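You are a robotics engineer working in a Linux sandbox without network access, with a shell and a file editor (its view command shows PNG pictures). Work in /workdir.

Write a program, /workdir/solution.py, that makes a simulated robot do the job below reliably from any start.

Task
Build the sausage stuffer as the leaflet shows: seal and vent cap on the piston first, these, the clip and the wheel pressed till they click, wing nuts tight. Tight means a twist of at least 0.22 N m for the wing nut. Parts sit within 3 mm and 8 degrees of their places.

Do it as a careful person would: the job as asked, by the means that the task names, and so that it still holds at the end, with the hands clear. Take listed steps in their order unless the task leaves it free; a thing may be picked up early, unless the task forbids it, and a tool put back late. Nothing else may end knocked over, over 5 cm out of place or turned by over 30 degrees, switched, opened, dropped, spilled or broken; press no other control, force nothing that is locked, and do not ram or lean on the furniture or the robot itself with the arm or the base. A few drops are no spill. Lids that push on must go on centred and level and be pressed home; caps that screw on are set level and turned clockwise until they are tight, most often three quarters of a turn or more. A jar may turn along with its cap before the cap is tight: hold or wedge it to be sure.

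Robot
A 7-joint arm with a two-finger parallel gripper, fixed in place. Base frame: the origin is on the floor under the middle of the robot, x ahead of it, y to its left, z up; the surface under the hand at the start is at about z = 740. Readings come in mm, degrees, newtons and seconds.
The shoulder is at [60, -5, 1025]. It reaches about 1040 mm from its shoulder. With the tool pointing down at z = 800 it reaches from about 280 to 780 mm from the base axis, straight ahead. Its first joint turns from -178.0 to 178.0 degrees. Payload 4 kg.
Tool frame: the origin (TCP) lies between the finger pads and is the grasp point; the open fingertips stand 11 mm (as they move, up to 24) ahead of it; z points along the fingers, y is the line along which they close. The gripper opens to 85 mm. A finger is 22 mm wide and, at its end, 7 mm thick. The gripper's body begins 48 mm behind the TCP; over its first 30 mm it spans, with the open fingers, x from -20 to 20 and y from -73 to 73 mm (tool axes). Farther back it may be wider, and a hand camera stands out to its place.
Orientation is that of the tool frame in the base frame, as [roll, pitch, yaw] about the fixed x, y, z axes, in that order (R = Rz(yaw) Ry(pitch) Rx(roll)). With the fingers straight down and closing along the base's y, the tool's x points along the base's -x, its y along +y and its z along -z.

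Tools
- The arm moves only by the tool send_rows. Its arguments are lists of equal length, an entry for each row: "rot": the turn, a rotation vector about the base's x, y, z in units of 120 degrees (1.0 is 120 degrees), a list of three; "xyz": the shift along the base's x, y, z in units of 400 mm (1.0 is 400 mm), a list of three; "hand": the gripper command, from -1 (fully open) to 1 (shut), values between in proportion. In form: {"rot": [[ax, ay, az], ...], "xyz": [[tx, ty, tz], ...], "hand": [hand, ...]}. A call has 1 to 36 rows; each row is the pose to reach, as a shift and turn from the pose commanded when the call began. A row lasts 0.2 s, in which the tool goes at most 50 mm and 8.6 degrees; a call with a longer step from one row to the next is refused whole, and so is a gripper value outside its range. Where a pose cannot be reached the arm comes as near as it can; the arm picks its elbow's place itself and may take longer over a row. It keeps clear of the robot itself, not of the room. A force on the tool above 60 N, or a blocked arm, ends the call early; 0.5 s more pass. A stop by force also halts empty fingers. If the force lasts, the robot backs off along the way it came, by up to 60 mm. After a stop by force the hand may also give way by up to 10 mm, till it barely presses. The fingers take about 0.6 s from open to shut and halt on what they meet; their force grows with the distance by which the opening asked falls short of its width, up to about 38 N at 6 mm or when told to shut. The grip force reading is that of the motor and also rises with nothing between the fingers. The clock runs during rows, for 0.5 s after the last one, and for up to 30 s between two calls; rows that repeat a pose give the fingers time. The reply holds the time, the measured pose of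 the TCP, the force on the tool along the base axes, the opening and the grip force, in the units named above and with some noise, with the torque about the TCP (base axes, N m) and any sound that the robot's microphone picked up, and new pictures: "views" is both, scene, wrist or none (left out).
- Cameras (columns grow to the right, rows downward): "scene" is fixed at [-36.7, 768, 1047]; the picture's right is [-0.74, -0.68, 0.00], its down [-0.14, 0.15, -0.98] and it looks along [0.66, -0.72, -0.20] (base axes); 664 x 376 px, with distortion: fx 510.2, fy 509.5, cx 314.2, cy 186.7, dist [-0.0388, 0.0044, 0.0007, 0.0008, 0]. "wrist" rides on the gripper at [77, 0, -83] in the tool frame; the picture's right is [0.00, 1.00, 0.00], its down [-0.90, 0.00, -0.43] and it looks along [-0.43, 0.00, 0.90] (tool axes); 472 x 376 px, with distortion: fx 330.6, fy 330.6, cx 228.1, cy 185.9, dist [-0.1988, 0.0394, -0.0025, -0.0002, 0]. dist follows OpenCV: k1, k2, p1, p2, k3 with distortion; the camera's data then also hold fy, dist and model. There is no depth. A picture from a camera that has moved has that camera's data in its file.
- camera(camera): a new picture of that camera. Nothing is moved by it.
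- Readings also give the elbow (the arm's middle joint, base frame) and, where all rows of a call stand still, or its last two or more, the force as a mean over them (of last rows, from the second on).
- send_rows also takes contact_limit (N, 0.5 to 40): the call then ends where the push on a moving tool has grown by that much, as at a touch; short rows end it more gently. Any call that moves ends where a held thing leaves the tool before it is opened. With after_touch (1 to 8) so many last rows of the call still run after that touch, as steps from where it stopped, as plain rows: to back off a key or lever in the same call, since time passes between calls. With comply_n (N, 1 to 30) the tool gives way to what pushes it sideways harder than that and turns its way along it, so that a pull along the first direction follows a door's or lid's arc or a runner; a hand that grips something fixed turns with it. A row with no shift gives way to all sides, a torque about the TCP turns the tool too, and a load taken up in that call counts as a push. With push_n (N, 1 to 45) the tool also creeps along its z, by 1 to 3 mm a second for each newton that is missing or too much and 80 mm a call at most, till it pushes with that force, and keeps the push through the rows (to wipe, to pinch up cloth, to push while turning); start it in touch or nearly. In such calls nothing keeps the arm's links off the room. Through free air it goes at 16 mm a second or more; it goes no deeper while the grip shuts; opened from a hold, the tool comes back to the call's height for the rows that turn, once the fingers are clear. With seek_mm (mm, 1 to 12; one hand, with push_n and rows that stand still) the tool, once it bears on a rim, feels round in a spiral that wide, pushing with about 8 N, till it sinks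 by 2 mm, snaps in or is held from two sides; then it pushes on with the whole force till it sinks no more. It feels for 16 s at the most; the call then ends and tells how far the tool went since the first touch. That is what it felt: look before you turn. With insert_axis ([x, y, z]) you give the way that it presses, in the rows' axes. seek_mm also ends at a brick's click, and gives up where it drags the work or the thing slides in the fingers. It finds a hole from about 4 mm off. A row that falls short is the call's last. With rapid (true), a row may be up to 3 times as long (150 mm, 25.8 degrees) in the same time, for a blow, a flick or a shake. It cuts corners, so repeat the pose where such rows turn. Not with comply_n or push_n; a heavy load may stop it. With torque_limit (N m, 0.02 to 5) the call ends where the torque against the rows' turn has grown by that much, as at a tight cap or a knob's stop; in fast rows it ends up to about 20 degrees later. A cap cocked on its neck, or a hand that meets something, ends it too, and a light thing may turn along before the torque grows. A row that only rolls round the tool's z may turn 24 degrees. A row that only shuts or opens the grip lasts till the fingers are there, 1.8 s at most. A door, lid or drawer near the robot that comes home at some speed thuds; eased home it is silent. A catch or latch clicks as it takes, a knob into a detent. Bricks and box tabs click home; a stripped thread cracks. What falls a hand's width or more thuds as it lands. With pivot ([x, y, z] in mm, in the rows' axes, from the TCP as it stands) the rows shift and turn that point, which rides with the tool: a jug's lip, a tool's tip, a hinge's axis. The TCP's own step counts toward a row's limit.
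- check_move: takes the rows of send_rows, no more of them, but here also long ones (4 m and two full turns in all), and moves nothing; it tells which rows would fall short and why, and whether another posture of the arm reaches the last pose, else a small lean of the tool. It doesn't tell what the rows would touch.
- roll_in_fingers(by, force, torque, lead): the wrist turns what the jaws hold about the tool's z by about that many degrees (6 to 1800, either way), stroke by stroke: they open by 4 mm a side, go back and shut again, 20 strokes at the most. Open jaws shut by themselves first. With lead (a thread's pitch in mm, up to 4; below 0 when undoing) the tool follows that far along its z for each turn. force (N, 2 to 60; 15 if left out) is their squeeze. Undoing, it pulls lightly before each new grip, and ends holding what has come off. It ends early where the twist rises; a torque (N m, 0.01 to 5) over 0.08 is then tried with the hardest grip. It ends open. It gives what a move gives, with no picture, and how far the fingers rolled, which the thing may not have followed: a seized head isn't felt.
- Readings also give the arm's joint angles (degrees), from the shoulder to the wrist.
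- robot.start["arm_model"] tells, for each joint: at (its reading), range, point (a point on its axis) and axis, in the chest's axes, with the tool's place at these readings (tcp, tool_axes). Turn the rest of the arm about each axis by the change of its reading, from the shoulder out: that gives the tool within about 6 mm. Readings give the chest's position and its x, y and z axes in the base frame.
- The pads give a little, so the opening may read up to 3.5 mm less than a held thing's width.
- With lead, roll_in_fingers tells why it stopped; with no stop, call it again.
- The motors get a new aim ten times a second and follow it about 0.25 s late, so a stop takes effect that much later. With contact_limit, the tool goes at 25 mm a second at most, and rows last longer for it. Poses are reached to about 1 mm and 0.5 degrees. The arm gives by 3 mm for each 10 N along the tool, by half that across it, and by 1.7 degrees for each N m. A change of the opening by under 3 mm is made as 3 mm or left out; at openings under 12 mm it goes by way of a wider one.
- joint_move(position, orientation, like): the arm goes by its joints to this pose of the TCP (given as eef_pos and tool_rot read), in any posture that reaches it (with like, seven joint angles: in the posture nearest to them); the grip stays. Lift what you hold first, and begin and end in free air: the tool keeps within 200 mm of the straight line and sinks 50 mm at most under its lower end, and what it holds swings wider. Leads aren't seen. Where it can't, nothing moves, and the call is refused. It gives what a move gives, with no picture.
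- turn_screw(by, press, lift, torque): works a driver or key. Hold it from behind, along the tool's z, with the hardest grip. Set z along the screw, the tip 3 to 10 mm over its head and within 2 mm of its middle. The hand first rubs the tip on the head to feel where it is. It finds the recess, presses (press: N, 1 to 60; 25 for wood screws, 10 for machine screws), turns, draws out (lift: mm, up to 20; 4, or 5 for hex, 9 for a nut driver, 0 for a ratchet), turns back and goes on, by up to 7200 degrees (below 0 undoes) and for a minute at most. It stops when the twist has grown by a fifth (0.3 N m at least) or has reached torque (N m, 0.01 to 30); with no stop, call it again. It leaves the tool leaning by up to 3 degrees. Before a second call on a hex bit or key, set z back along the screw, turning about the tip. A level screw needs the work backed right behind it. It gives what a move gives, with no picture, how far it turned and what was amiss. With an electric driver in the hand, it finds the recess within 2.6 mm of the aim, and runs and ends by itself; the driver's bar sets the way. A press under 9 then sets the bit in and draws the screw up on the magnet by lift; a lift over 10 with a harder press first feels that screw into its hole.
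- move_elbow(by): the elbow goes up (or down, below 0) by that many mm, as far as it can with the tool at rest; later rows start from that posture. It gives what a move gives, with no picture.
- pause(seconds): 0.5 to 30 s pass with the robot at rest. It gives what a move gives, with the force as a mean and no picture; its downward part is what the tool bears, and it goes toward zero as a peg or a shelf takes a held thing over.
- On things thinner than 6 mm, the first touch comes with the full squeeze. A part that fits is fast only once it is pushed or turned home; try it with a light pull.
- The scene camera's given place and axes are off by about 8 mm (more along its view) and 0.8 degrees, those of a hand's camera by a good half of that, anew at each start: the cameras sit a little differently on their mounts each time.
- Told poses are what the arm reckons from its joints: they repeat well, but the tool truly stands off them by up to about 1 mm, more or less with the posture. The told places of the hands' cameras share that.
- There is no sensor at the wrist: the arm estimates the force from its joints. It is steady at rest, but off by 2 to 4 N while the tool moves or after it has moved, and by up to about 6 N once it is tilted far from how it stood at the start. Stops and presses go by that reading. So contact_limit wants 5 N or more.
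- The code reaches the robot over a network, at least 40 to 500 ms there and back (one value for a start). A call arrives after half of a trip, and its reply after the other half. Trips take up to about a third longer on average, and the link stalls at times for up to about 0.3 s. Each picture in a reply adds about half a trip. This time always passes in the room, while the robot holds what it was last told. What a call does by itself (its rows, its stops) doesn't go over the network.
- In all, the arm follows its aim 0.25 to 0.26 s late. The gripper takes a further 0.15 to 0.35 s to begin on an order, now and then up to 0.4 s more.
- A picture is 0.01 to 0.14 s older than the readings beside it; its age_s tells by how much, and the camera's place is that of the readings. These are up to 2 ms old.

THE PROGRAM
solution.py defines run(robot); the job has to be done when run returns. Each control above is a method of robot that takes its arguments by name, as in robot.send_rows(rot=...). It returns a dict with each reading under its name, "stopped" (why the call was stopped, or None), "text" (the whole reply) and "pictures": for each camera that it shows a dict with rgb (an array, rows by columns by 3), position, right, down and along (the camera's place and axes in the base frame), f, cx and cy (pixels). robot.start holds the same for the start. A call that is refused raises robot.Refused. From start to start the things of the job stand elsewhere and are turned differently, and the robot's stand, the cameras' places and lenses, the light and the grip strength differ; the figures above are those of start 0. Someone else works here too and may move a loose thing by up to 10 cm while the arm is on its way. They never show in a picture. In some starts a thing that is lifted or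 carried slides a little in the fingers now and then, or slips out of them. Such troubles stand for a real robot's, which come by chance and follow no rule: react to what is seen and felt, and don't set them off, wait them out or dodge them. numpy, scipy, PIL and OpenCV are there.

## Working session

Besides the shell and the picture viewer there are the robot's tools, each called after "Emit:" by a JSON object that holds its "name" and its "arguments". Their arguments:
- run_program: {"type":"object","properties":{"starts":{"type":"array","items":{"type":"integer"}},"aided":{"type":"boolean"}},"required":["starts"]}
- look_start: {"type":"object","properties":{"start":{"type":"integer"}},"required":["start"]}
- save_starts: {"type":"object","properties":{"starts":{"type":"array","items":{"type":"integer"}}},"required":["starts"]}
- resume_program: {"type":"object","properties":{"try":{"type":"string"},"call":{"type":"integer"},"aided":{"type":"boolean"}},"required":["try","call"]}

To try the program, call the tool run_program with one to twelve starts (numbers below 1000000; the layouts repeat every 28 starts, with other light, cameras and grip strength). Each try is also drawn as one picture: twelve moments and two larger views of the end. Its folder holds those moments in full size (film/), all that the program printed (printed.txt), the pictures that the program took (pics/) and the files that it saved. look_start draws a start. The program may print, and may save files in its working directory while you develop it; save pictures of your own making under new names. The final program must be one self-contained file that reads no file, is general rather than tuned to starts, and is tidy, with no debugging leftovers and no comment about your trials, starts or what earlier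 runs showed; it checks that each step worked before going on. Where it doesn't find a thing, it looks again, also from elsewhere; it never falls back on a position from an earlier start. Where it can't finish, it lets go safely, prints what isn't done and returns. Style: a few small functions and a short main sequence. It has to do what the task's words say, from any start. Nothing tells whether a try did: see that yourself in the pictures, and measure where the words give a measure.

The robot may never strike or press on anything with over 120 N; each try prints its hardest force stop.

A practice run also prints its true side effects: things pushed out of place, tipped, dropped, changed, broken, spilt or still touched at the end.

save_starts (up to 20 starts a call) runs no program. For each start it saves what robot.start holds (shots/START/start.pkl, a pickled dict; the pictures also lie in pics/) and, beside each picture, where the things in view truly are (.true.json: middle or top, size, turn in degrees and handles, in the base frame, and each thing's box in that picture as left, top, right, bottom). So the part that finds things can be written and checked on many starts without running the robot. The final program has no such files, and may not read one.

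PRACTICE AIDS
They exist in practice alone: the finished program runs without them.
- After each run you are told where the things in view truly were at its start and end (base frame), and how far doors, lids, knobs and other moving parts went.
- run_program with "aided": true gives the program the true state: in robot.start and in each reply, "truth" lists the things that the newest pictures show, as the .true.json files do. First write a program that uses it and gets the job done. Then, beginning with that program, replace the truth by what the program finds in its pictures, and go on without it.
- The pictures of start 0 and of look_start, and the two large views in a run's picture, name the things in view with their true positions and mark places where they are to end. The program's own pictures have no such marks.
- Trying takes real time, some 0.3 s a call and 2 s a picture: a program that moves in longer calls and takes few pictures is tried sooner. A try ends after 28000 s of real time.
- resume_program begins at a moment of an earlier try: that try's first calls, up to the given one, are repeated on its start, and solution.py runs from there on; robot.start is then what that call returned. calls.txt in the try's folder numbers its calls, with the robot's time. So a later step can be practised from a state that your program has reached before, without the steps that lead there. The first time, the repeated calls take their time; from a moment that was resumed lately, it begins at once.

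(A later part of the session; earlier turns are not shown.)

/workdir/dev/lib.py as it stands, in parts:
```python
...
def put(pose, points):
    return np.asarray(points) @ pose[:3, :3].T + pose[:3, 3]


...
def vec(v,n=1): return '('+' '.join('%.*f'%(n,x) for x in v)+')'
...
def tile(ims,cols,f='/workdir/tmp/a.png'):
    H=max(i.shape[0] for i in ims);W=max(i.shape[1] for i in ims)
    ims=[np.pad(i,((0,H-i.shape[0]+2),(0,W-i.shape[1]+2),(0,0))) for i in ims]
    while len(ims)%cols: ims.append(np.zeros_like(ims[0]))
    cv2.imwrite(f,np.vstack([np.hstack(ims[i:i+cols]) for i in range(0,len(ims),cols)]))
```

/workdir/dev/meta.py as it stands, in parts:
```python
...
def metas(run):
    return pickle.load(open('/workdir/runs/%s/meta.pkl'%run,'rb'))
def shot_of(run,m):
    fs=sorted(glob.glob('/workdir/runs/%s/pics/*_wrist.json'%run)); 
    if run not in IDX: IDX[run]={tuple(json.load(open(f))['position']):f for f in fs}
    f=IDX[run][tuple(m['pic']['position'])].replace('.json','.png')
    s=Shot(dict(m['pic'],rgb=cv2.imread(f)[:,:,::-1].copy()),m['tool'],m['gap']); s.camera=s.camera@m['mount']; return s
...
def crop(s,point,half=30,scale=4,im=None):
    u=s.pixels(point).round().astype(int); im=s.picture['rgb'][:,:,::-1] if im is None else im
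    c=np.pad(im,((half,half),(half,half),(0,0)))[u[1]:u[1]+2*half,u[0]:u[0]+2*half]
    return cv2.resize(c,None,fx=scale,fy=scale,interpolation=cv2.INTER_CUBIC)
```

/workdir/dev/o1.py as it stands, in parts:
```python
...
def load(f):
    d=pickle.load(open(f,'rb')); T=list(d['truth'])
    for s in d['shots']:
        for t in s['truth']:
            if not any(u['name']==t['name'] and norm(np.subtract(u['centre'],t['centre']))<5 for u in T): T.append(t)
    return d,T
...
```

```bash
cd /workdir; cat src/f_plan.py src/g_scene.py
```

```text
# ---------------------------------------------------------------- room to move

BLOCKED = 100                            # the cost of each loose part that is in the way
SLACK = 16                               # how much wider than a part the fingers come down on it


def cells(points):
    return tuple(np.clip((points[:, :2] - CORNER).round().astype(int), 0, np.subtract(CELLS, 1)).T)


class Room:
    """Height maps of the table with things on it, one with a tight margin and one with a wide one."""

    def __init__(self, clutter, things, movable):
        heights, owners = clutter.copy(), np.uint8(clutter > TABLE) * 255
        for part, (mesh, pose) in things.items():
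            points = put(pose, mesh.surface(1.5))
            np.maximum.at(heights, cells(points), np.float32(points[:, 2]))
            owners[cells(points)] = KIT.index(part) if part in movable else 255
        margin = cv2.getStructuringElement(cv2.MORPH_ELLIPSE, (7, 7))
        self.tight, self.owners = cv2.dilate(heights, margin), cv2.dilate(owners, margin)
        self.wide, self.known = cv2.dilate(heights, np.ones((25, 25))), {}

    def hits(self, points):
        """The movable parts that lie at or above the points; None stands for anything else."""
        owners = self.owners[cells(points)][points[:, 2] < self.tight[cells(points)]]
        return [KIT[k] if 0 < k < len(KIT) else None for k in np.unique(owners)]

    def cost(self, pose, opening, load=None):
        """How awkward it is to bring the hand straight down to the pose; infinite if it cannot be done."""
        key = opening, (pose.round(2) + 0).tobytes()
            self.known[key] = np.inf
            if (worst := strain(pose, cruising(pose, load))) < 1:
                points = reach_of(pose, opening)
                if None not in (hits := self.hits(points)):
                    near = (points[:, 2] < self.wide[cells(points)] + 8).sum()
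                    self.known[key] = worst ** 6 + np.sqrt(near) / 30 + BLOCKED * len(hits)

    def gripping(self, part, pose, grips, slack=SLACK):
        """The cost of each grip on the part at that pose."""
        return np.array([grip.cost + self.cost(pose @ grip.pose, grip.width + slack, put(inv(grip.pose), part.mesh.bounds))
                         for grip in grips])

    def seating(self, part, host):
        """The cost of each way round (rows) and grip (columns) of seating the part on its host at that pose."""
        costs = np.array([self.gripping(part, up(host, part.short) @ seat, part.grips, 10) for seat in seats(part)])
        return costs + (self.tamping(part, host).min() if part.short else 0)

    def tamping(self, part, host):
        return self.gripping(part, up(host, 4) @ part.seat, part.tamps, 0)

    def spots(self, part, rest, shunned):
        """Free places for the part in that rest, the best first, away from the shunned point."""
        points = plane(0)[::8, ::8].reshape(-1, 3)
        clearance = cv2.distanceTransform(np.uint8(self.tight == TABLE), cv2.DIST_L2, 5)[cells(points)]
        slack = np.minimum(clearance, norm(points - shunned, axis=1) - 110)
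        slack -= norm(put(rest, part.mesh.corners)[:, :2], axis=1).max()
        merit = np.minimum(slack, 45) - abs(norm((points - SHOULDER)[:, :2], axis=1) - 530) / 5
        merit[slack < 8] = -np.inf
        while np.isfinite(merit.max()):
            yield (point := points[merit.argmax()])
            merit[norm(points - point, axis=1) < 45] = -np.inf


def reach_of(pose, opening):
    """Points all over the hand at that pose."""
    return put(pose, gripper(round(min(opening, OPEN))).surface(6))


def seats(part):
    return [part.seat @ spin(way) for way in part.ways]


def cheapest(options, costs, complaint):
    if not np.isfinite(costs).any():
        raise Trouble(complaint)
    return options[np.argmin(costs)]


def viewpoint(room, target, distance, yaw, tilt):
    """A pose from which the hand camera faces the target, as near to the wish as there is room for."""
    wishes = product(range(-135, 181, 45), range(-75, 76, 25), range(-50, 51, 10), (0, 40, 90))
    for roll, turn, lean, back in sorted(wishes, key=lambda wish: norm(np.divide(wish, (130, 25, 8, 50)))):
        view = frame(target) @ hand(heading(*target - SHOULDER) + yaw + turn, tilt + lean) @ twist(np.r_[0, 0, 0, LENS_AXIS * roll])
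        pose = view @ frame(-LENS - LENS_AXIS * (distance + back))
        if room.cost(up(pose, -15), OPEN) < 1 and strain(pose, pose) < 1:
            return pose
    raise Trouble('there is no room to look')


def within_reach(stand):
    """The stand's pose, drawn toward the robot until the hand can work straight down on it."""
    offsets = (put(stand, [(0, 0, 0), (62, 0, 0), (-62, 0, 0)]) - SHOULDER) * (1, 1, 0)
    excess = (norm(offsets, axis=1) - (635, 665, 665)).max()
    return frame(-offsets[0] / norm(offsets[0]) * (excess + 5)) @ stand if excess > 0 else stand


# ---------------------------------------------------------------- keeping track of the parts

FAN = [(460, -15), (460, 10), (460, 35), (460, 58), (700, 50), (700, 33), (700, 16), (700, -1), (700, -18)]
STAND_VIEWS = [(290, 90, 20), (290, 0, 0), (250, 0, 55), (250, -60, 45), (290, -90, 20)]
SEEN = 0.35                              # the least match at which a part counts as seen
VIVID = SEAL, CAP, CLIP, WHEEL           # the parts whose colour sets them off from what they sit on


class Scene:
    """What the hand camera has shown of the table."""

    def __init__(self, arm):
        self.arm, self.mount, self.table = arm, np.eye(4), None
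        self.clutter = np.full(CELLS, TABLE, np.float32)
        self.poses, self.fitted = {}, ()                     # of the loose parts; the parts that sit on their hosts
        self.upset = set()                                   # the parts that may have fallen over

    def mesh(self, part):
        return joined(part, self.fitted)

    def things(self, *left_out):
        return {part: (self.mesh(part), pose) for part, pose in self.poses.items() if part not in left_out}

    def room(self, *left_out, fixed=()):
        return Room(self.clutter, self.things(*left_out), set(KIT) - {STAND, *fixed})

    def middle(self, part):
        return np.minimum(put(self.poses[part], part.mesh.bounds.mean(0)), (np.inf, np.inf, TABLE + 25))

    def fall(self, part):
        """How the part has fallen over, if it has."""
        ways = rests(part)
        return max(ways, key=lambda fall: ways[fall][2, :3] @ self.poses[part][2, :3])

    def ready(self, part):
        """Tells whether the part lies flat on the table in its usual rest."""
        return norm(self.poses[part][2] - up(part.rest, TABLE)[2]) < 0.1

    def hemmed(self, part, stand):
        """Tells whether the hand could not get at the part once the stuffer, at that pose, is built up to it."""
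        room = Room(self.clutter, {STAND: (joined(STAND, tuple(KIT[1:KIT.index(part)])), stand)}, ())
        return np.isinf(room.gripping(part, self.poses[part], [*part.grips, *part.spares]).min())

    def shoot(self):
        shot = Shot(self.arm.picture(), self.arm.pose, self.arm.gap)
        shot.camera = shot.camera @ self.mount
        return shot

    def look(self, target, distance, yaw, tilt):
        self.arm.rise()
        self.arm.grip(OPEN)
        self.arm.travel(viewpoint(self.room(), target, distance, yaw, tilt))
        return self.shoot()

    def sweep(self, offset):
        """Pictures from high above, all over the table."""
        self.arm.rise()
        self.arm.grip(OPEN)
        shots = []
        for radius, angle in FAN:
            below = frame((*SHOULDER[:2], TABLE), (0, 0, angle + offset)) @ frame((radius, 0, 0))
            self.arm.travel(below @ hand(0, 25) @ frame(-LENS - LENS_AXIS * 430))
            shots.append(self.shoot())
        return shots

    def adjust(self, shots):
        """Corrects the camera's place, in these and all later pictures, by what they show of the stand."""
        self.poses[STAND], error, match = calibrate(self.poses[STAND], shots)
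        if match < 0.4:
            raise Trouble('the stand is not seen clearly')
        self.mount = self.mount @ error
        for shot in shots:
            shot.camera = shot.camera @ error

    def begin(self, attempt):
        """Finds the stand, sets the camera right by it, and finds the other parts."""
        shots = self.sweep(4 * attempt)
        self.table, self.poses = table_colour(shots), {}
        self.poses[STAND] = max((calibrate(pose, shots) for pose, _ in spot(STAND, STAND.rest, shots, [], self.table)),
                                key=lambda found: found[2])[0]
        self.adjust(shots)
        self.survey(shots)
        self.adjust(shots + [self.look(put(self.poses[STAND], (0, -10, 60)), *view) for view in STAND_VIEWS])

    def survey(self, shots):
        """Finds the loose parts anew, and what else is on the table."""
        self.poses = {STAND: self.poses[STAND]}
        for part in BARREL, PISTON, CROSSHEAD, SEAL, WHEEL, NOZZLE, CLIP, CAP, *NUTS:
            if part not in self.fitted:
                self.locate(part, shots, self.poses[STAND][:3, 3], 520)
        self.clutter = chart(shots, self.things().values(), self.table)

    def locate(self, part, shots, middle, radius, sides=()):
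        """Searches pictures from above for the part, around the middle; tells whether it is there.
        With pictures from the sides, it can also be found lying askew on something else."""
        upset, others, found = part in self.upset, self.things(part), []
        if upset and part.colour is not STAND.colour:
            others[STAND] = Mesh(*self.mesh(STAND).solids[1:]), self.poses[STAND]            # it may lie on the stand's plate
        for rest in rests(part).values() if upset else [part.rest]:
            for start, fill in spot(part, rest, shots, others.values(), self.table, middle, radius):
                if fill < 0.4 or self.clutter[cells(start[None, :2, 3])] < TABLE:
                    continue
                for lift, spread in [(0, SLIDING), (7, TUMBLING)][:1 + bool(sides)]:
                    pose, match = align(self.mesh(part), up(start, lift), [*shots, *sides], others.values(), spread)
                    if match > SEEN and fill + match > 0.9:
                        found.append((match + fill / (3 if upset else 1) - 0.1 * bool(lift), up(pose, 1.5 * bool(lift))))
        if found:
            self.poses[part] = max(found, key=lambda entry: entry[0])[1]
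        return bool(found)

    def refine(self, part, shots, spread=SLIDING):
        pose, match = align(self.mesh(part), self.poses[part], shots, self.things(part).values(), spread)
        if match < SEEN:
            raise Trouble(f'the {part.name} is not where it was')
        self.poses[part] = pose

    def aim(self, part, shot):
        """Corrects the pose of the part's host by a close picture, paying no heed to what towers over the seat."""
        host, top = part.host, part.seat[2, 3] + part.hovers[0] + 20
        mesh = joined(host, tuple(other for other in self.fitted if put(other.seat, other.mesh.bounds)[:, 2].max() < top))
        pose, match = align(mesh, self.poses[host], [shot], self.things(host).values(), (3, 3, 0, 0, 0, 3 if host.marks else 0.5))
        if match < 0.25:
            raise Trouble(f'the {host.name} is not where it was')
        self.poses[host] = pose

    def glimpse(self, part):
        """A close picture of the part, if it is still at or near its last known place."""
        for distance in (400 if part is STAND else 230, 400) * (part in self.poses):
            shot = self.look(self.middle(part), distance, 0, 30)
            if self.locate(part, [shot], self.middle(part), 130):
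                return shot

    def find(self, part):
        """Takes a close look at the part, searching the table for it if need be."""
        if not (shot := self.glimpse(part)):
            self.upset.add(part)
            self.survey(self.sweep(np.random.uniform(-8, 8)))
            if not (shot := self.glimpse(part)):
                raise Trouble(f'the {part.name} is nowhere to be seen')
        if part in self.upset:
            middle = self.middle(part)
            sides = [self.look(middle, 220, *view) for view in ((-60, 55), (60, 55), (0, -5))]
            self.locate(part, [shot], middle, 70, sides)
            if part is BARREL:
                self.upend(self.register(part, [shot, *sides]))
        if self.ready(part) and (part.marks or part is CAP):
            self.face(part, shot)

    def register(self, part, shots):
        """Shifts the pictures' cameras so that all of them agree on where the part is."""
        for shot in shots:
            pose, _ = align(self.mesh(part), self.poses[part], [shot], self.things(part).values(), (4, 4, 0, 0, 0, 0))
            shot.camera = self.poses[part] @ inv(pose) @ shot.camera
        return shots

    def upend(self, shots):
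        """Tells the barrel's ends apart by its outlet."""
        options = ends(BARREL, self.poses[BARREL])
        pose = orient(BARREL, options, shots, self.things(BARREL).values())
        self.poses[BARREL] = pose if abs(pose[2, 2]) > 0.7 else max(options, key=lambda end: end[:, 2] @ pose[:, 2])

    def face(self, part, shot):
        """Finds out, from two more pictures, which way a round part or the cap faces."""
        middle = put(self.poses[part], (0, 0, 8))
        if part is CAP:
            yaw = (heading(*self.poses[part][:, 2]) - heading(*middle - SHOULDER) + 90) % 180 - 90
            shots = self.register(part, [shot] + [self.look(middle, 170, yaw, tilt) for tilt in (-15, 65)])
            self.poses[part] = max(ends(part, self.poses[part]), key=lambda pose: hollow(pose, shots))
        else:
            shots = self.register(part, [shot] + [self.look(middle, 250, 0, tilt) for tilt in (-10, 60)])
            self.poses[part] = orient(part, [self.poses[part]], shots, self.things(part).values())
        self.refine(part, shots, (2, 2, 0, 0, 0, 3))

    def confirm(self, part, seat):
        """Tells whether the part is seen on that seat: from where the hand is, or else from elsewhere."""
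        self.fitted = tuple(other for other in self.fitted if other is not part)
        loose = dict(self.poses)
        self.poses[part] = pose = up(self.poses[part.host], part.short) @ seat
        for view in (None, (230, 0, 40), (230, 50, 15)):
            shot = self.look(put(pose, part.mesh.corners.mean(0)), *view) if view else self.shoot()
            others = self.things(part).values()
            found, match = align(self.mesh(part), pose, [shot], others, (1, 1, 5, 1, 1, 5))
            fill = shot.fill(shot.coloured(part.colour, self.table), part.mesh, found, others)
            if match > 0.3 and fill > 0.4 if part in VIVID else match > 0.48:
                self.fitted += (part,)
                del self.poses[part]
                return True
        self.poses = loose
```

```bash
cd /workdir; cat src/h_fitter.py src/i_main.py
```

```text
# ---------------------------------------------------------------- handling the parts

NUDGES = [(0, 0), (0, 0), (0.7, 0), (-0.7, 0), (0, 0.7), (0, -0.7), (1.5, 0), (-1.5, 0), (0, 1.5), (0, -1.5)]
TIGHT = 0.45                             # N m: what the task asks for, and a margin for the noise of the reading


class Fitter:
    """Carries the parts to their seats and fastens them."""

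    def __init__(self, robot):
        self.arm = Arm(robot)
        self.scene = Scene(self.arm)
        self.part = self.held = self.origin = None           # the part in hand, its pose there, and where it was taken
        self.seats, self.clicked = {}, set()                 # the seats that parts were brought to; the parts that clicked
        self.nudges = {part: cycle(NUDGES) for part in KIT}

    def take(self, part, grip):
        """Shuts the fingers on the part, and returns its pose in the tool frame."""
        arm, scene = self.arm, self.scene
        arm.rise()
        arm.grip(grip.width + SLACK)
        arm.travel(up(scene.poses[part] @ grip.pose, 50))
        scene.refine(part, [scene.shoot()], (20, 20, 0, 0, 0, 1 if part.marks else 10))
        goal = scene.poses[part] @ grip.pose
        arm.move(up(goal, 12), contact_limit=12)
        arm.settle(goal, contact_limit=10)
        arm.grip(grip.width - grip.play - 8)
        if not -3.5 - grip.play < arm.gap - grip.width < 3.5:
            raise Trouble(f'the fingers missed the {part.name}')
        return twist(change(frame(), inv(arm.pose) @ goal) * (1, 0, 1, 0, 1, 0)) @ inv(grip.pose)

    def pick(self, part, grip):
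        self.held = self.take(part, grip)
        self.part, self.origin = part, self.scene.poses[part]
        self.arm.load = put(self.held, part.mesh.bounds)

    def sight(self):
        """Checks whether the part has slid in the fingers, and returns the picture."""
        shot, mesh = self.scene.shoot(), self.scene.mesh(self.part)
        pose, match = align(mesh, shot.tool @ self.held, [shot], [], SLIPPING, shot.tool)
        points, pixels, _ = shot.edges(mesh, shot.tool @ self.held, [])
        slid = norm(shot.pixels(points, pose) - pixels, axis=1).mean() > 2.5
        if match < (0.45 if slid else 0.25):
            raise Trouble(f'the {self.part.name} has shifted in the fingers')
        self.held = moved(self.held, change(self.held, inv(shot.tool) @ pose) * (slid, 1, slid, slid, slid, slid))
        if self.part is BARREL:
            self.held = self.held @ inv(pose) @ orient(BARREL, [pose], [shot], [], (0, *np.arange(-10, 10.1, 0.5)), least=3)
        self.scene.poses[self.part] = shot.tool @ self.held
        return shot

    def release(self):
        self.part = self.arm.load = None
        self.arm.grip(self.arm.gap + 10)
        self.arm.move(up(self.arm.pose, 50))

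    def set_down(self, pose):
        self.arm.travel(up(pose @ inv(self.held), 14))
        self.arm.lower(17)
        self.arm.shift((0, 0, 0.7, 0, 0, 0))
        self.scene.poses[self.part] = pose
        self.release()

    def recover(self):
        """Puts back what the hand holds, or notes where it fell, and gets clear."""
        if self.arm.load is not None:
            part = self.part
            self.set_down(self.origin)
            self.seats.pop(part, None)
        elif self.part:
            self.scene.poses[self.part] = frame((*self.arm.pose[:2, 3], TABLE)) @ self.part.rest
            self.scene.upset.add(self.part)
            self.part = None
        else:
            self.arm.grip(self.arm.gap + 10)
        self.arm.rise()

    def shelve(self, part, use=None, waiting=()):
        """Moves the part to a free place, lying so that use(room, pose) is low; or else what keeps the hand from it."""
        room, rest, grips = self.scene.room(part, fixed=waiting), part.rest, [*part.grips, *part.spares]
        if fall := self.scene.fall(part):
            if room.gripping(part, self.scene.poses[part], fall.turns).min() < BLOCKED:
                rest, grips, use = fall.onto, fall.turns, lambda room, pose: 0
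            else:
                rest, grips, use = fall.rest, fall.holds, lambda room, pose: room.gripping(part, pose, fall.turns).min()
        if np.isinf(room.gripping(part, self.scene.poses[part], grips)).all():
            grips = [*grips, *pinches(part, self.scene.poses[part])]
        costs = room.gripping(part, self.scene.poses[part], grips)
        if costs.min() >= BLOCKED:
            grip = cheapest(grips, costs, f'the {part.name} cannot be gripped')
            return self.clear(room.hits(reach_of(self.scene.poses[part] @ grip.pose, grip.width + SLACK)), *waiting, part)
        grips, costs = zip(*((grip, cost) for grip, cost in zip(grips, costs) if cost < BLOCKED))
        use = use or (lambda room, pose: room.gripping(part, pose, part.grips).min())
        options = []
        for point in islice(room.spots(part, rest, put(within_reach(self.scene.poses[STAND]), (0, -25, 0))), 10):
            for pose in (frame(point, (0, 0, yaw)) @ rest for yaw in ROUND):
                if (later := use(room, pose)) < BLOCKED:
                    totals = 2 * later + room.gripping(part, pose, grips) + costs
                    options += [(totals.min(), pose, grips[totals.argmin()])] * bool(totals.min() < BLOCKED)
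            if any(option[0] < 5 for option in options):
                break
        _, pose, grip = cheapest(options, [option[0] for option in options], f'there is no place for the {part.name}')
        self.pick(part, grip)
        self.set_down(pose)

    def clear(self, blockers, *waiting):
        """Moves the first of these parts out of the way."""
        self.scene.find(blockers[0])
        self.shelve(blockers[0], waiting=waiting)

    def right(self, part):
        """Finds the part and, if it has fallen over or onto something, puts it right."""
        for _ in range(7):
            self.scene.find(part)
            if self.scene.ready(part):
                return
            self.shelve(part)
        raise Trouble(f'the {part.name} keeps lying the wrong way')

    def draw_stand(self, attempt):
        """Slides the stand toward the robot if the hand cannot work straight down on it, and makes room around it."""
        scene = self.scene
        if attempt:
            scene.find(STAND)
        for _ in range(10):
            start, room = scene.poses[STAND], scene.room(STAND)
            step = change(start, end := within_reach(start))
            if hemmed := [part for part in scene.things(STAND) if scene.hemmed(part, end)]:
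                self.clear(hemmed)
                continue
            if norm(step) < 1:
                return
            costs = scene.room().gripping(STAND, start, STAND.grips) + room.gripping(STAND, end, STAND.grips)
            grip = cheapest(STAND.grips, costs, 'the stand cannot be gripped')
            body = np.vstack([STAND.mesh.surface(3), reach_of(grip.pose, grip.width + SLACK)])
            swept = np.vstack([put(moved(start, step * share), body) for share in np.linspace(0, 1 + 10 / norm(step), 8)])
            if blockers := [part for part in room.hits(swept) if part]:
                self.clear(blockers)
                continue
            self.take(STAND, grip)
            self.arm.move(moved(self.arm.pose, step), pace=5)
            self.release()
            scene.poses[STAND] = end
            scene.find(STAND)
        raise Trouble('there is still no room to work')

    def fetch(self, part):
        """Picks the part up with a grip that can seat it, making room first if need be; returns its seat."""
        scene, host = self.scene, part.host
        for _ in range(7):
            if host is not STAND:
                self.right(host)
            self.right(part)
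            room = scene.room(part, fixed=[host])
            seating = room.seating(part, scene.poses[host])
            costs = seating + room.gripping(part, scene.poses[part], part.grips)
            if costs.min() < BLOCKED:
                way, grip = np.unravel_index(costs.argmin(), costs.shape)
                self.pick(part, part.grips[grip])
                return seats(part)[way]
            if seating.min() < BLOCKED:
                self.shelve(part, lambda room, pose: (seating + room.gripping(part, pose, part.grips)).min())
            elif host is not STAND:
                self.shelve(host, lambda room, pose: room.seating(SEAL, pose).min() + room.seating(CAP, pose).min())
            else:
                seat, grip = cheapest(list(product(seats(part), part.grips)), seating.ravel(), 'its seat is out of reach')
                self.clear(room.hits(reach_of(up(scene.poses[host], part.short) @ seat @ grip.pose, grip.width + 10)))
        raise Trouble('there is no room to take it')

    def insert(self, part, seat):
        """Lines the held part up over its seat and lowers it in; returns the force reading in free air."""
        arm, scene = self.arm, self.scene

        def goal(height, nudge=(0, 0)):
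            return scene.poses[part.host] @ frame((*nudge, height)) @ seat @ inv(self.held)
        arm.travel(goal(part.hovers[0]))
        self.seats[part] = seat
        for attempt, nudge in zip(range(8), self.nudges[part]):
            for height in part.hovers[-1 if attempt else 0:]:
                arm.move(goal(height))
                scene.aim(part, self.sight())
            arm.settle(goal(height, nudge), self.held[:3, 3])
            free = arm.force
            arm.lower(height - part.short + 5)
            arm.bear(8 if part.feels else 3, free)
            if part.feels and change(goal(0), arm.pose)[2] > part.jam:
                arm.feel()
            if change(goal(0), arm.pose)[2] < part.jam:
                return free
            arm.move(up(arm.pose, 8))
        raise Trouble('it does not go in')

    def fit(self, part):
        """Brings the part to its seat and lets go of it there."""
        arm = self.arm
        self.seats.pop(part, None)
        seat, clicks = self.fetch(part), arm.clicks
        free = self.insert(part, seat)
        arm.load = None
        if part.push and arm.clicks == clicks:
            arm.bear(part.push, free)
        if part.short:
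            arm.move(up(arm.pose, 1.5))
        else:
            arm.bear(1, free)
        self.release()
        if arm.clicks > clicks:
            self.clicked.add(part)

    def tamp(self, part):
        """Presses on the seated part with the fingertips until it clicks."""
        arm, scene, host = self.arm, self.scene, part.host
        press = cheapest(part.tamps, scene.room(fixed=KIT).tamping(part, scene.poses[host]), 'there is no room to press it')

        def goal(height):
            return up(scene.poses[host] @ part.seat @ press.pose, height)
        arm.rise()
        arm.grip(press.width)
        arm.travel(goal(35))
        scene.aim(part, scene.shoot())
        arm.settle(goal(9))
        free, clicks = arm.force, arm.clicks
        arm.lower(13)
        arm.bear(34, free)
        arm.move(goal(35))
        if arm.clicks == clicks:
            raise Trouble('it has not clicked')
        self.clicked.add(part)

    def tighten(self, nut):
        """Turns the nut down its stud, half a turn at a stroke, until it is tight."""
        arm, scene, grip = self.arm, self.scene, nut.grips[0]
        arm.grip(46)
        arm.travel(up(scene.poses[STAND] @ self.seats[nut] @ grip.pose, 40))
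        scene.aim(nut, scene.shoot())
        hold, snug = up(scene.poses[STAND] @ self.seats[nut] @ grip.pose, 1), False
        arm.move(hold)
        for _ in range(24):
            arm.turn(-180 * ((160 - arm.angles[6]) // 180), 20)
            arm.move(hold @ spin(heading(*(inv(hold) @ arm.pose)[:, 0])))
            free = arm.torque
            arm.grip(grip.width - 8)
            if arm.gap < grip.width - 4:
                raise Trouble('the fingers missed it')
            if snug and arm.wring(free + TIGHT):
                arm.grip(46)
                return arm.move(up(arm.pose, 50))
            snug = arm.turn(min(180, arm.angles[6] + 160), 8, torque_limit=TIGHT)
            hold[:2, 3] = (hold[:2, 3] + arm.pose[:2, 3]) / 2        # the stud is midway between a stroke's ends
            arm.grip(46)
        raise Trouble('it does not get tight')

    def mount(self, part, attempt):
        """Seats the part, unless it already sits there, and fastens it."""
        if attempt:
            self.right(part.host)
        if not (part in self.seats and self.scene.confirm(part, self.seats[part])):
            self.fit(part)
            if not self.scene.confirm(part, self.seats[part]):
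                raise Trouble('it is not on its seat')
        if part.tamps and part not in self.clicked:
            self.tamp(part)
        if part in NUTS:
            self.tighten(part)


# ---------------------------------------------------------------- the job

def persist(fitter, name, step):
    """Tries a step a few times, getting clear after each failure; tells whether it worked."""
    for attempt in range(8):
        try:
            if attempt:
                fitter.recover()
            step(attempt)
            return True
        except (Trouble, fitter.arm.robot.Refused) as trouble:
            print(f'Trying to {name}: {trouble}.')
    return False


def run(robot):
    fitter = Fitter(robot)
    steps = [(f'fit the {part.name}', partial(fitter.mount, part)) for part in KIT[1:]]
    steps.insert(2, ('bring the stand within reach', fitter.draw_stand))
    steps.insert(0, ('find the parts', fitter.scene.begin))
    while steps and persist(fitter, *steps[0]):
        del steps[0]
    persist(fitter, 'get clear', lambda attempt: fitter.recover())
    print('Not done: ' + ', '.join(name for name, _ in steps) + '.' if steps else 'The sausage stuffer is built.')
```

```bash
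cd /workdir; cat dev/t22.py; cat dev/meta.py; cat dev/dbg.py; cat dev/bench.py; cat dev/b1.py
```

```text
from bench import *
import warnings,re; warnings.filterwarnings('ignore')
def sets():
    out=[]
    for f in sorted(glob.glob('/workdir/runs/04*/log.txt')):
        run=f.split('/')[-2]; L=open(f).read().split('\n'); M=None
        for j,l in enumerate(L):
            if 'upend' in l:
                n=int(l.split()[0]); M=M or metas(run); i=[m['n'] for m in M].index(n)
                k=j-1
                while '[' not in L[k] or 'locate barrel' not in L[k]: k-=1
                v=list(map(float,re.search(r'\[(.*?)\]',L[k]).group(1).replace('|','').split())); out.append((run,i,frame(v[:3],v[3:])))
    return out
if __name__=='__main__':
  S=sets(); pickle.dump(S,open('/workdir/tmp/upends.pkl','wb')); ims=[]
  for q,(run,i,pose) in enumerate(S):
    M=metas(run); sc=scene(run,M[i]); sc.poses[BARREL]=pose; shots=sc.register(BARREL,[shot_of(run,m) for m in M[i-3:i+1]]); others=sc.things(BARREL).values()
    def merit(mark,pose):
        seen=[(shot,*shot.edges(mark,pose,[(BARREL.mesh,pose),*others])[1:]) for shot in shots]
        return sum((shot.rate(p[None],n)-.25).sum() for shot,p,n in seen if len(p))
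    t=[t for t in M[i-3]['truth'] if t['name']=='stuffer barrel'][0]; r=[]
    for e in ends(BARREL,pose):
        ms=[merit(BARREL.marks[0],e@spin(a)) for a in range(0,360,3)]; r.append((max(ms),e@spin(3*np.argmax(ms))))
    print(q,run,M[i]['n'],'tilt',t['tilt'],'est %.0f'%np.degrees(np.arccos(pose[2,2])),'merits %.0f %.0f'%(r[0][0],r[1][0]))
    if run=='045_start4' and M[i]['n'] in (841,1079):
        for s in shots: ims.append(cv2.resize(overlay(s,[(BARREL.marks[0],r[0][1]),(BARREL.marks[0],r[1][1]),(BARREL.mesh,pose)]),None,fx=.5,fy=.5,interpolation=cv2.INTER_AREA))
  tile(ims,4)
from lib import *
import glob,os
def metas(run):
    return pickle.load(open('/workdir/runs/%s/meta.pkl'%run,'rb'))
def shot_of(run,m):
    fs=sorted(glob.glob('/workdir/runs/%s/pics/*_wrist.json'%run)); 
    if run not in IDX: IDX[run]={tuple(json.load(open(f))['position']):f for f in fs}
    f=IDX[run][tuple(m['pic']['position'])].replace('.json','.png')
    s=Shot(dict(m['pic'],rgb=cv2.imread(f)[:,:,::-1].copy()),m['tool'],m['gap']); s.camera=s.camera@m['mount']; return s
IDX={}
def crop(s,point,half=30,scale=4,im=None):
    u=s.pixels(point).round().astype(int); im=s.picture['rgb'][:,:,::-1] if im is None else im
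    c=np.pad(im,((half,half),(half,half),(0,0)))[u[1]:u[1]+2*half,u[0]:u[0]+2*half]
    return cv2.resize(c,None,fx=scale,fy=scale,interpolation=cv2.INTER_CUBIC)


# ======== development helpers
import pickle, time, json, sys
TRUE_NAME={'stand':'stuffer stand','piston':'stuffer piston','seal':'piston seal','vent cap':'vent cap','barrel':'stuffer barrel','nozzle':'stuffing nozzle','clip':'nozzle clip','crosshead':'stuffer crosshead','wing nut':'wing nut','wheel':'hand wheel'}
def true_poses(T):
    out={}
    for p in KIT:
        c=[t for t in T if t['name']==TRUE_NAME[p.name]]
        if p in NUTS: c=sorted(c,key=lambda t:t['centre'][1])[NUTS.index(p):]
        if not c: continue
        t=c[0]; off={'stand':9,'barrel':5.5,'nozzle':33.7}.get(p.name,0)
        out[p]=frame((*t['centre'][:2],TABLE),(0,0,t['yaw']))@frame((0,off,0))@p.rest
    return out
def true_clutter(T):
    H=np.full(CELLS,TABLE,np.float32)
    for t in T:
        if t['name']=='stuffer stand':
            x,y=(np.array(t['centre'][:2])-CORNER).astype(int); H[x+150:x+300,y-215:y+215]=1005
        elif t['name'] not in TRUE_NAME.values() and t['name']!='leaflet':
            x,y=(np.array(t['centre'][:2])-CORNER).astype(int); r=int(max(t['size'][:2])/2); H[x-r:x+r,max(0,y-r):max(0,y+r)]=t['foot_top_z'][1]
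    return H
def fmt(T): return '[%.1f %.1f %.1f | %.1f %.1f %.1f]'%(*T[:3,3],*Rotation.from_matrix(T[:3,:3]).as_euler('xyz',degrees=True))
def vec(v,n=1): return '('+' '.join('%.*f'%(n,x) for x in v)+')'
def overlay(shot,things,others=(),scale=2):
    im=(255*(shot.picture['rgb'][:,:,::-1]/255.)**.75).astype(np.uint8); im=cv2.resize(im,None,fx=scale,fy=scale,interpolation=cv2.INTER_CUBIC)
    things=list(things)
    for k,(m,T) in enumerate(things):
        for u in shot.edges(m,T,list(others))[1]: cv2.circle(im,tuple(np.round((u+.5)*scale-.5).astype(int)),0,(255,255,0),2 if scale>2 else 1)
    return im
def tile(ims,cols,f='/workdir/tmp/a.png'):
    H=max(i.shape[0] for i in ims);W=max(i.shape[1] for i in ims)
    ims=[np.pad(i,((0,H-i.shape[0]+2),(0,W-i.shape[1]+2),(0,0))) for i in ims]
    while len(ims)%cols: ims.append(np.zeros_like(ims[0]))
    cv2.imwrite(f,np.vstack([np.hstack(ims[i:i+cols]) for i in range(0,len(ims),cols)]))
# fallen parts: cases from the logged runs
from meta import *
import lib
def cases(runs):
    out=[]
    for run in runs:
        M=metas(run); seen={}
        for i,m in enumerate(M):
            for k in m['upset']:
                part=KIT[k]
                if k in m['fitted'] or m['part']==k or part is STAND or m['gap']<80: continue
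                ts=[t for t in m['truth'] if t['name']==TRUE_NAME[part.name] and 735<t['centre'][2]<850]
                if part in NUTS:
                    o=NUTS[1-NUTS.index(part)]; ko=KIT.index(o)
                    if ko in m['poses']: ts=[t for t in ts if norm(m['poses'][ko][:2,3]-t['centre'][:2])>20]
                    if len(ts)!=1: continue
                if not ts: continue
                t=ts[0]; s=shot_of(run,m); c=np.array(t['centre']); u=s.pixels(c)
                tilt=np.degrees(np.arccos(-s.camera[2,2]))
                if abs(u[0]-228)>150 or not 50<u[1]<250 or tilt>42: continue
                key=(k,tuple(np.round(c/6)),round(t['tilt']/10))
                if seen.get(key,0)>=2: continue
                seen[key]=seen.get(key,0)+1; out.append((run,i,k,t))
    return out
def scene(run,m):
    sc=Scene(None); sc.table=m['table']; sc.poses={KIT[k]:T for k,T in m['poses'].items()}; sc.fitted=tuple(KIT[k] for k in m['fitted']); sc.upset={KIT[k] for k in m['upset']}
    return sc
def judge(part,pose,t):
    e=norm(put(pose,part.mesh.bounds.mean(0))-t['centre']); tilt=np.degrees(np.arccos(np.clip(pose[2,2],-1,1))); d=abs(tilt-t['tilt'])
    if part in (SEAL,BARREL,CAP): d=min(d,abs(180-tilt-t['tilt']))
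    if part is PISTON and e>8: e=min(e,norm(put(pose,(0,0,82))-t['centre']))
    return e,d
if __name__=='__main__':
    runs=sorted(os.path.basename(os.path.dirname(f)) for f in glob.glob('/workdir/runs/04[0-9]*/meta.pkl')+glob.glob('/workdir/runs/039*/meta.pkl'))
    C=cases(runs); pickle.dump(C,open('/workdir/tmp/cases.pkl','wb'))
    from collections import Counter
    print(len(C),sorted(Counter((KIT[k].name,int(round(t['tilt']/10)*10)) for _,_,k,t in C).items()))
from bench import *
import warnings; warnings.filterwarnings('ignore')
from multiprocessing import Pool
from collections import defaultdict
exec(open(sys.argv[1]).read()) if len(sys.argv)>1 and sys.argv[1]!='-' else 0
C=pickle.load(open('/workdir/tmp/cases.pkl','rb')); C=[c for j,c in enumerate(C) if KIT[c[2]] not in NUTS or c[3]['tilt'] not in (0,98) or j%4==0]
if len(sys.argv)>2: C=[c for c in C if KIT[c[2]].name in sys.argv[2].split(',')]
MS={}
def one(c):
    run,i,k,t=c; m=MS.setdefault(run,metas(run))[i]; sc=scene(run,m); part=KIT[k]; s=shot_of(run,m); t0=time.process_time()
    r=sc.locate(part,[s],np.array(t['centre'])+(40,-30,0),130)
    return (judge(part,sc.poses[part],t) if r else None),time.process_time()-t0
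if __name__=='__main__':
    cv2.setNumThreads(1); R=Pool(2).map(one,C,4); S=defaultdict(lambda:[0,0,0]); bad=[]
    for c,(r,dt) in zip(C,R):
        key=KIT[c[2]].name,int(round(c[3]['tilt']/10)*10); k=1 if r is None else 0 if r[0]<9 and r[1]<25 else 2; S[key][k]+=1
        if k: bad.append('%s #%d n%d %s %s %d: %s'%(c[0][1:].replace('_start','/'),c[1],metas(c[0])[c[1]]['n'],key[0],vec(c[3]['centre'],0),c[3]['tilt'],'none' if r is None else vec(r,0)))
    print('right/none/wrong',np.sum(list(S.values()),0),'cpu %.1f max %.1f'%(np.mean([r[1] for r in R]),max(r[1] for r in R))); print('; '.join('%s %d: %d/%d/%d'%(*k,*v) for k,v in sorted(S.items()))); print('\n'.join(bad))
```

```bash
cd /workdir; cat dev/log.py; cat dev/drop.py; cat dev/drop2.py; df -h /workdir | tail -1; du -sh runs
```

```text
# ======== logging add-on
LOG=open('log.txt','w'); CTX=dict(depth=0,arm=None,fitter=None,n=0,truth=None,meta=[],loud=False,locating=0)
def log(*a):
    print('%4d %6.0f'%(CTX['n'],CTX['arm'].reply['t'] if CTX['arm'] else 0),' '*CTX['depth']+' '.join(map(str,a)),file=LOG,flush=True)
def brief(a):
    if isinstance(a,Part): return a.name+(str(NUTS.index(a)) if a in NUTS else '')
    if isinstance(a,np.ndarray) and a.shape==(4,4): return fmt(a)
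    if isinstance(a,Grip): return 'grip(%.0f)'%a.width
    if isinstance(a,(int,float,bool,np.floating,np.bool_)): return '%.4g'%a
    if isinstance(a,np.ndarray) and a.size<7: return vec(a)
    return ''
def trace(cls,name,loud=False,result=False):
    f=getattr(cls,name)
    def g(self,*a,**k):
        if cls is Fitter: CTX['fitter']=self
        log(name,*map(brief,a)); CTX['depth']+=1; was=CTX['loud']; CTX['loud']=loud or was; t=time.process_time()
        try:
            r=f(self,*a,**k)
            if result: log('->',brief(r))
            return r
        except Trouble as e:
            if not getattr(e,'told',0): log('TROUBLE',e,'gap',CTX['arm'].gap); e.told=1
            raise
        finally: CTX['depth']-=1; CTX['loud']=was
    setattr(cls,name,g)
for n in 'right take pick set_down recover shelve clear draw_stand fetch insert fit tamp tighten mount release'.split(): trace(Fitter,n)
for n in 'begin sweep find upend'.split(): trace(Scene,n)
trace(Scene,'confirm',result=True)
trace(Arm,'bear',True); trace(Arm,'lower',True); trace(Arm,'turn',True); trace(Arm,'wring',True); trace(Arm,'feel',True)
_note=Arm.note
def note(self,o):
    CTX['arm']=self
    try: return _note(self,o)
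    finally:
        if CTX['loud'] or o['stopped'] or o.get('heard'): log('.',fmt(self.pose),'F',vec(self.force),'Tz %.2f'%o['ft_torque'][2],'gap',o['finger_gap'],o.get('heard',''),(o['stopped'] or '')[:50],o['text'].split('first touch')[-1][:30].replace('\n',' ') if CTX.get('text') else '')
Arm.note=note
class Enough(Exception): pass
class Counted:
    def __init__(self,robot): self.r=robot; self.start=robot.start; self.Refused=robot.Refused
    def __getattr__(self,name):
        def f(**k):
            CTX['n']+=1
            if CTX['n']>LIMIT: raise Enough
            try: o=getattr(self.r,name)(**k)
            except self.Refused as e: log('REFUSED',name,e,k if name=='joint_move' else '',vec(CTX['arm'].angles)); raise
            if name=='camera': CTX['truth']=o.get('truth')
            return o
        return f
def versus(part,pose):
    if not part: return ''
    c=[t for t in CTX['truth'] or [] if t['name']==TRUE_NAME[part.name]]
    if not c: return ''
    b=part.mesh.bounds.mean(0); m=put(pose,b); t=min(c,key=lambda t:norm(m-t['centre']))
    return 'est-true %s yaw %.0f/%.0f tilt %s'%(vec(m-t['centre']),heading(*pose[:,0]),t['yaw'],t['tilt'])
def owner(mesh):
    sc=CTX['fitter'].scene if CTX['fitter'] else None
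    return next((p for p in KIT if p.mesh.solids[0] is mesh.solids[0]),None)
_align=align
def align(mesh,pose,shots,others,*a,**k):
    new,m=_align(mesh,pose,shots,others,*a,**k); p=owner(mesh); CTX['last']=new
    if not CTX['locating']:
        log('align',brief(p),'d',vec(change(pose,new)),'m %.2f'%m,fmt(new),versus(p,new))
        snap(shots,mesh,new,others,p)
    else: CTX['cands'].append('%.2f+%.2f'%(CTX['fill'],m))
    return new,m
def snap(shots,mesh,new,others,p):
    sc=CTX['fitter'].scene
    if len(shots)<5: cv2.imwrite('v%04d_%s.jpg'%(CTX['n'],brief(p).replace(' ','')),np.hstack([overlay(s,[(mesh,new)],others) for s in shots]),[cv2.IMWRITE_JPEG_QUALITY,88])
_spot=spot
def spot(*a):
    for pose,fill in _spot(*a):
        CTX['fill']=fill
        if fill<=.4 and CTX['locating']: CTX['cands'].append('%.2f'%fill)
        yield pose,fill
_locate=Scene.locate
def locate(self,part,shots,*a):
    sides=a[2] if len(a)>2 else []
    CTX['locating']=1; CTX['cands']=[]; old=self.poses.get(part)
    r=_locate(self,part,shots,*a); CTX['locating']=0
    log('locate',brief(part),' '.join(CTX['cands']),*([fmt(self.poses[part]),versus(part,self.poses[part]) if len(shots)==1 else ''] if r else ['NOT FOUND']))
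    if r: snap([*shots,*sides],self.mesh(part),self.poses[part],self.things(part).values(),part)
    return r
Scene.locate=locate
_sight=Fitter.sight
def sight(self):
    old=self.held; s=_sight(self); p,u,_=s.edges(self.scene.mesh(self.part),s.tool@old,[])
    log('SIGHT',brief(self.part),'px %.1f'%norm(s.pixels(p,CTX['last'])-u,axis=1).mean(),'old',versus(self.part,s.tool@old),'fit',versus(self.part,s.tool@self.held)); return s
Fitter.sight=sight
_insert=Fitter.insert
def insert(self,part,seat):
    r=_insert(self,part,seat); log('IN',brief(part),vec(change(self.scene.poses[part.host]@seat@inv(self.held),self.arm.pose))); return r
Fitter.insert=insert
_feel=Arm.feel
def feel(self):
    CTX['text']=1
    try: return _feel(self)
    finally: CTX['text']=0
Arm.feel=feel
_take=Fitter.take
def take(self,part,grip):
    r=_take(self,part,grip); log('TOOK gap',self.arm.gap,'of',grip.width,fmt(self.arm.pose),vec(change(inv(grip.pose),r))); return r
Fitter.take=take
_hollow=hollow
def hollow(pose,shots):
    r=_hollow(pose,shots); log('hollow %.2f'%r,fmt(pose)); return r
_cal=calibrate
def calibrate(pose,shots):
    r=_cal(pose,shots); log('calibrate',fmt(r[0]),vec(change(np.eye(4),r[1])),'m %.2f'%r[2]); return r
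_shoot=Scene.shoot
def shoot(self):
    s=_shoot(self); f=CTX['fitter']
    CTX['meta'].append(dict(n=CTX['n'],pic={k:v for k,v in s.picture.items() if k!='rgb'},tool=s.tool,gap=self.arm.gap,mount=self.mount,table=self.table,truth=CTX['truth'],
        poses={KIT.index(p):T for p,T in self.poses.items()},upset=[KIT.index(p) for p in self.upset],fitted=[KIT.index(p) for p in self.fitted],held=f.held,part=KIT.index(f.part) if f.part else None))
    pickle.dump(CTX['meta'],open('meta.pkl','wb'))
    return s
Scene.shoot=shoot
_init=Fitter.__init__
def init(self,robot):
    CTX['fitter']=self; _init(self,robot)
    if STATE:
        sc=self.scene; S=pickle.loads(zlib.decompress(base64.b64decode(STATE))); CTX['n']=CTX['from']=S['n']
        sc.mount,sc.table,sc.clutter=S['mount'],S['table'],np.float32(S['clutter']).repeat(2,0).repeat(2,1); sc.poses={KIT[k]:T for k,T in S['poses'].items()}
        sc.fitted=tuple(KIT[k] for k in S['fitted']); self.seats={KIT[k]:T for k,T in S['seats'].items()}; self.clicked={KIT[k] for k in S['clicked']}; self.arm.opening=S['opening']; CTX['skip']=S['step']
Fitter.__init__=init
_persist=persist
def persist(fitter,name,step):
    sc=fitter.scene; CTX['step']=CTX.get('step',-1)+1
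    if CTX['step']<CTX.get('skip',0): return True
    pickle.dump(dict(step=CTX['step'],n=CTX['n'],mount=sc.mount,table=sc.table,clutter=np.uint16(sc.clutter[::2,::2]),poses={KIT.index(p):T for p,T in sc.poses.items()},fitted=[KIT.index(p) for p in sc.fitted],
        seats={KIT.index(p):T for p,T in fitter.seats.items()},clicked=[KIT.index(p) for p in fitter.clicked],opening=fitter.arm.opening),open('state_%04d.pkl'%CTX['n'],'wb'))
    log('=====',name,'cpu %.0f'%time.process_time())
    return _persist(fitter,name,step)
import zlib,base64,warnings; warnings.filterwarnings('ignore',message='Gimbal')
LIMIT=2500; STATE=None; _run=run
def run(robot):
    try: _run(Counted(robot))
    except Enough: print('cut at the call limit')
    log('end cpu %.0f'%time.process_time())


# ======== let go of each part once on its way, to practise getting it back
DROPPED=set(); SKIP=(); _ins=Fitter.insert
def insert(self,part,seat):
    arm,sc=self.arm,self.scene
    if part in DROPPED or part.name in SKIP: return _ins(self,part,seat)
    DROPPED.add(part); f=0 if RNG.random()<.45 else RNG.uniform(.1,.9)
    if f==0: arm.move(drawn_in(up(arm.pose,RNG.uniform(110,170)))); on=np.array([0,0,90.,0,0,0])
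    else:
        arm.rise(); end=drawn_in(cruising(up(sc.poses[part.host]@seat@inv(self.held),part.hovers[0]),arm.load))
        now=arm.angles; then=now+f*(joints(end)-now); hops=int(np.max(np.abs(then-now)/(45,35,60,45,50,40,170)))+1
        for q in np.linspace(now,then,hops+1)[1:]: arm.hop(arm.aloft(q),q)
        on=change(arm.pose,end)*(1,1,0,0,0,0); on*=min(1,60/norm(on))
    on=change(arm.pose,drawn_in(moved(arm.pose,on))); arm.load=None; arm.opening=min(85,arm.gap+6)
    arm.rows(np.outer([1,2,3,3,3],on)/3); log('DROPPED',brief(part),'%.2f'%f,fmt(arm.pose))
    raise Trouble('let go')
Fitter.insert=insert
Fitter.tighten=lambda self,nut:None
def run(robot):
    global RNG
    RNG=np.random.default_rng(SEED+int(robot.start['eef_pos'][0]*10+robot.start['truth'][0]['centre'][1]))
    fitter=Fitter(Counted(robot))
    steps=[(p.name,partial(fitter.mount,p)) for p in KIT[1:]]; steps.insert(2,('stand',fitter.draw_stand)); steps.insert(0,('find',fitter.scene.begin))
    out=[]
    try:
        for name,step in steps:
            log('=====',name); n=CTX['n']; whys=[]
            for attempt in range(5):
                try:
                    if attempt: fitter.recover()
                    step(attempt); break
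                except (Trouble,robot.Refused) as e:
                    if str(e)!='let go': whys.append(str(e))
            else:
                print('FAILED',name,n,whys)
                if name in ('seal','barrel','piston','crosshead','find','stand'): break
                try: fitter.recover()
                except Trouble: pass
                continue
            out.append('%s %d%s'%(name,CTX['n']-n,whys or ''))
    except Enough: print('cut')
    print('; '.join(out))
SEED=1; LIMIT=2600


# ======== let go of loose parts over the table, again and again, to practise getting them back
def tilt_of(f,part):
    T=CTX['truth']; c=[t for t in T if t['name']==TRUE_NAME[part.name]]
    if not c or part not in f.scene.poses: return 'unseen'
    t=min(c,key=lambda t:norm(f.scene.poses[part][:2,3]-t['centre'][:2])); return 'tilt %s %s'%(t['tilt'],vec(t['centre'],0))
def run(robot):
    RNG=np.random.default_rng(SEED+int(robot.start['eef_pos'][0]*10+robot.start['truth'][0]['centre'][1]))
    f=Fitter(Counted(robot)); sc,arm=f.scene,f.arm; sc.begin(0); lost=set()
    try:
      for k in WHICH:
        part=KIT[k]; log('=====',part.name); whys=[]
        if part in lost: continue
        try:
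            sc.upset.discard(part); f.right(part); gs=[*part.grips]; costs=sc.room(part).gripping(part,sc.poses[part],gs)
            if costs.min()>=BLOCKED: gs=[*part.spares]; costs=sc.room(part).gripping(part,sc.poses[part],gs)
            if not len(costs) or costs.min()>=BLOCKED: print(part.name,'no grip'); lost.add(part); continue
            f.pick(part,gs[costs.argmin()]); arm.move(drawn_in(up(arm.pose,RNG.uniform(110,170))))
        except Trouble as e: print(part.name,'not taken',e); f.recover(); continue
        on=change(arm.pose,drawn_in(moved(arm.pose,np.r_[RNG.normal(0,8,2),90.,0,0,0]))); arm.load=None; arm.opening=min(85,arm.gap+6)
        arm.rows(np.outer([1,2,3,3,3],on)/3); log('DROPPED',brief(part),fmt(arm.pose)); n=CTX['n']; first=None
        for attempt in range(3):
            try:
                f.recover()
                if not first: sc.find(part); first=tilt_of(f,part)
                if attempt or not sc.ready(part): f.shelve(part) if not attempt else 0; f.right(part)
                break
            except (Trouble,robot.Refused) as e: whys.append(str(e))
        else: lost.add(part); f.recover()
        print('LOST' if part in lost else 'ok',part.name,n,first,'->',tilt_of(f,part),CTX['n']-n,'calls',whys or '')
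    except Enough: print('cut')
SEED=1; LIMIT=2600; WHICH=[8,9,8,9,8,9]
/dev/vda        252G  5.4G   76G   7% /
3.9G	runs
```

```bash
cd /workdir/dev; export OMP_NUM_THREADS=1 OPENBLAS_NUM_THREADS=1; cat > t23.py <<'E'
from bench import *
import warnings,re; warnings.filterwarnings('ignore')
S=pickle.load(open('/workdir/tmp/upends.pkl','rb')); ims=[]
for q,(run,i,pose) in enumerate(S):
    M=metas(run); t=[t for t in M[i-3]['truth'] if t['name']=='stuffer barrel'][0]
    print(q,run,M[i]['n'],t['tilt'],vec(t['centre'],0),t['yaw'],end=' | ')
sel=list(map(int,sys.argv[1:]))
for q in sel:
    run,i,pose=S[q]; M=metas(run)
    for m in M[i-3:i+1]:
        s=shot_of(run,m); ims.append(cv2.resize(crop(s,put(pose,(0,0,57)),130,1),None,fx=1.3,fy=1.3))
if ims: tile(ims,4)
E
python3 t23.py
```

```text
0 040_start0 689 0 (609 439 797) 85.0 | 1 045_start1 530 107 (707 -260 808) -21.0 | 2 045_start1 553 107 (707 -260 808) -21.0 | 3 045_start1 578 107 (707 -260 808) -21.0 | 4 045_start1 603 107 (707 -260 808) -21.0 | 5 045_start13 825 90 (513 220 784) 42.0 | 6 045_start13 865 0 (583 120 797) -55.0 | 7 045_start15 930 90 (497 214 776) -117.0 | 8 045_start15 971 90 (523 46 775) 32.0 | 9 045_start15 1003 90 (517 41 775) -149.0 | 10 045_start15 1039 90 (523 47 775) 31.0 | 11 045_start2 639 90 (686 -104 776) 96.0 | 12 045_start2 673 90 (699 -82 775) -147.0 | 13 045_start2 712 0 (636 -10 797) 52.0 | 14 045_start22 710 90 (806 -14 776) 32.0 | 15 045_start22 744 90 (739 -46 776) 76.0 | 16 045_start22 779 180 (690 -59 798) -8.0 | 17 045_start22 820 90 (739 -57 776) 75.0 | 18 045_start22 857 90 (633 482 775) -120.0 | 19 045_start22 895 90 (882 543 36) 70.0 | 20 045_start4 721 90 (679 577 776) 105.0 | 21 045_start4 763 180 (596 68 798) -174.0 | 22 045_start4 803 180 (604 79 798) -67.0 | 23 045_start4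 841 90 (492 473 776) 150.0 | 24 045_start4 878 90 (482 472 776) 90.0 | 25 045_start4 924 180 (603 79 798) -38.0 | 26 045_start4 977 90 (486 467 776) 89.0 | 27 045_start4 1025 180 (603 79 798) -38.0 | 28 045_start4 1079 90 (486 470 775) 89.0 | 29 045_start4 1122 180 (602 80 798) -37.0 | 30 045_start4 1179 90 (486 470 775) 90.0 | 31 045_start4 1221 180 (603 80 798) -38.0 | 32 045_start4 1281 90 (486 469 776) 90.0 | 33 045_start4 1325 180 (602 79 798) -38.0 | 34 045_start4 1357 180 (602 79 798) -37.0 | 35 045_start4 1409 90 (486 471 775) 91.0 | 36 045_start4 1454 180 (603 81 798) -37.0 | 37 045_start4 1497 180 (599 71 798) -179.0 | 38 045_start4 1539 180 (603 81 798) -64.0 | 
```

```bash
cd /workdir/dev; export OMP_NUM_THREADS=1 OPENBLAS_NUM_THREADS=1; python3 t23.py 6 21 5 14 >/dev/null
```

```text
(no output)
```

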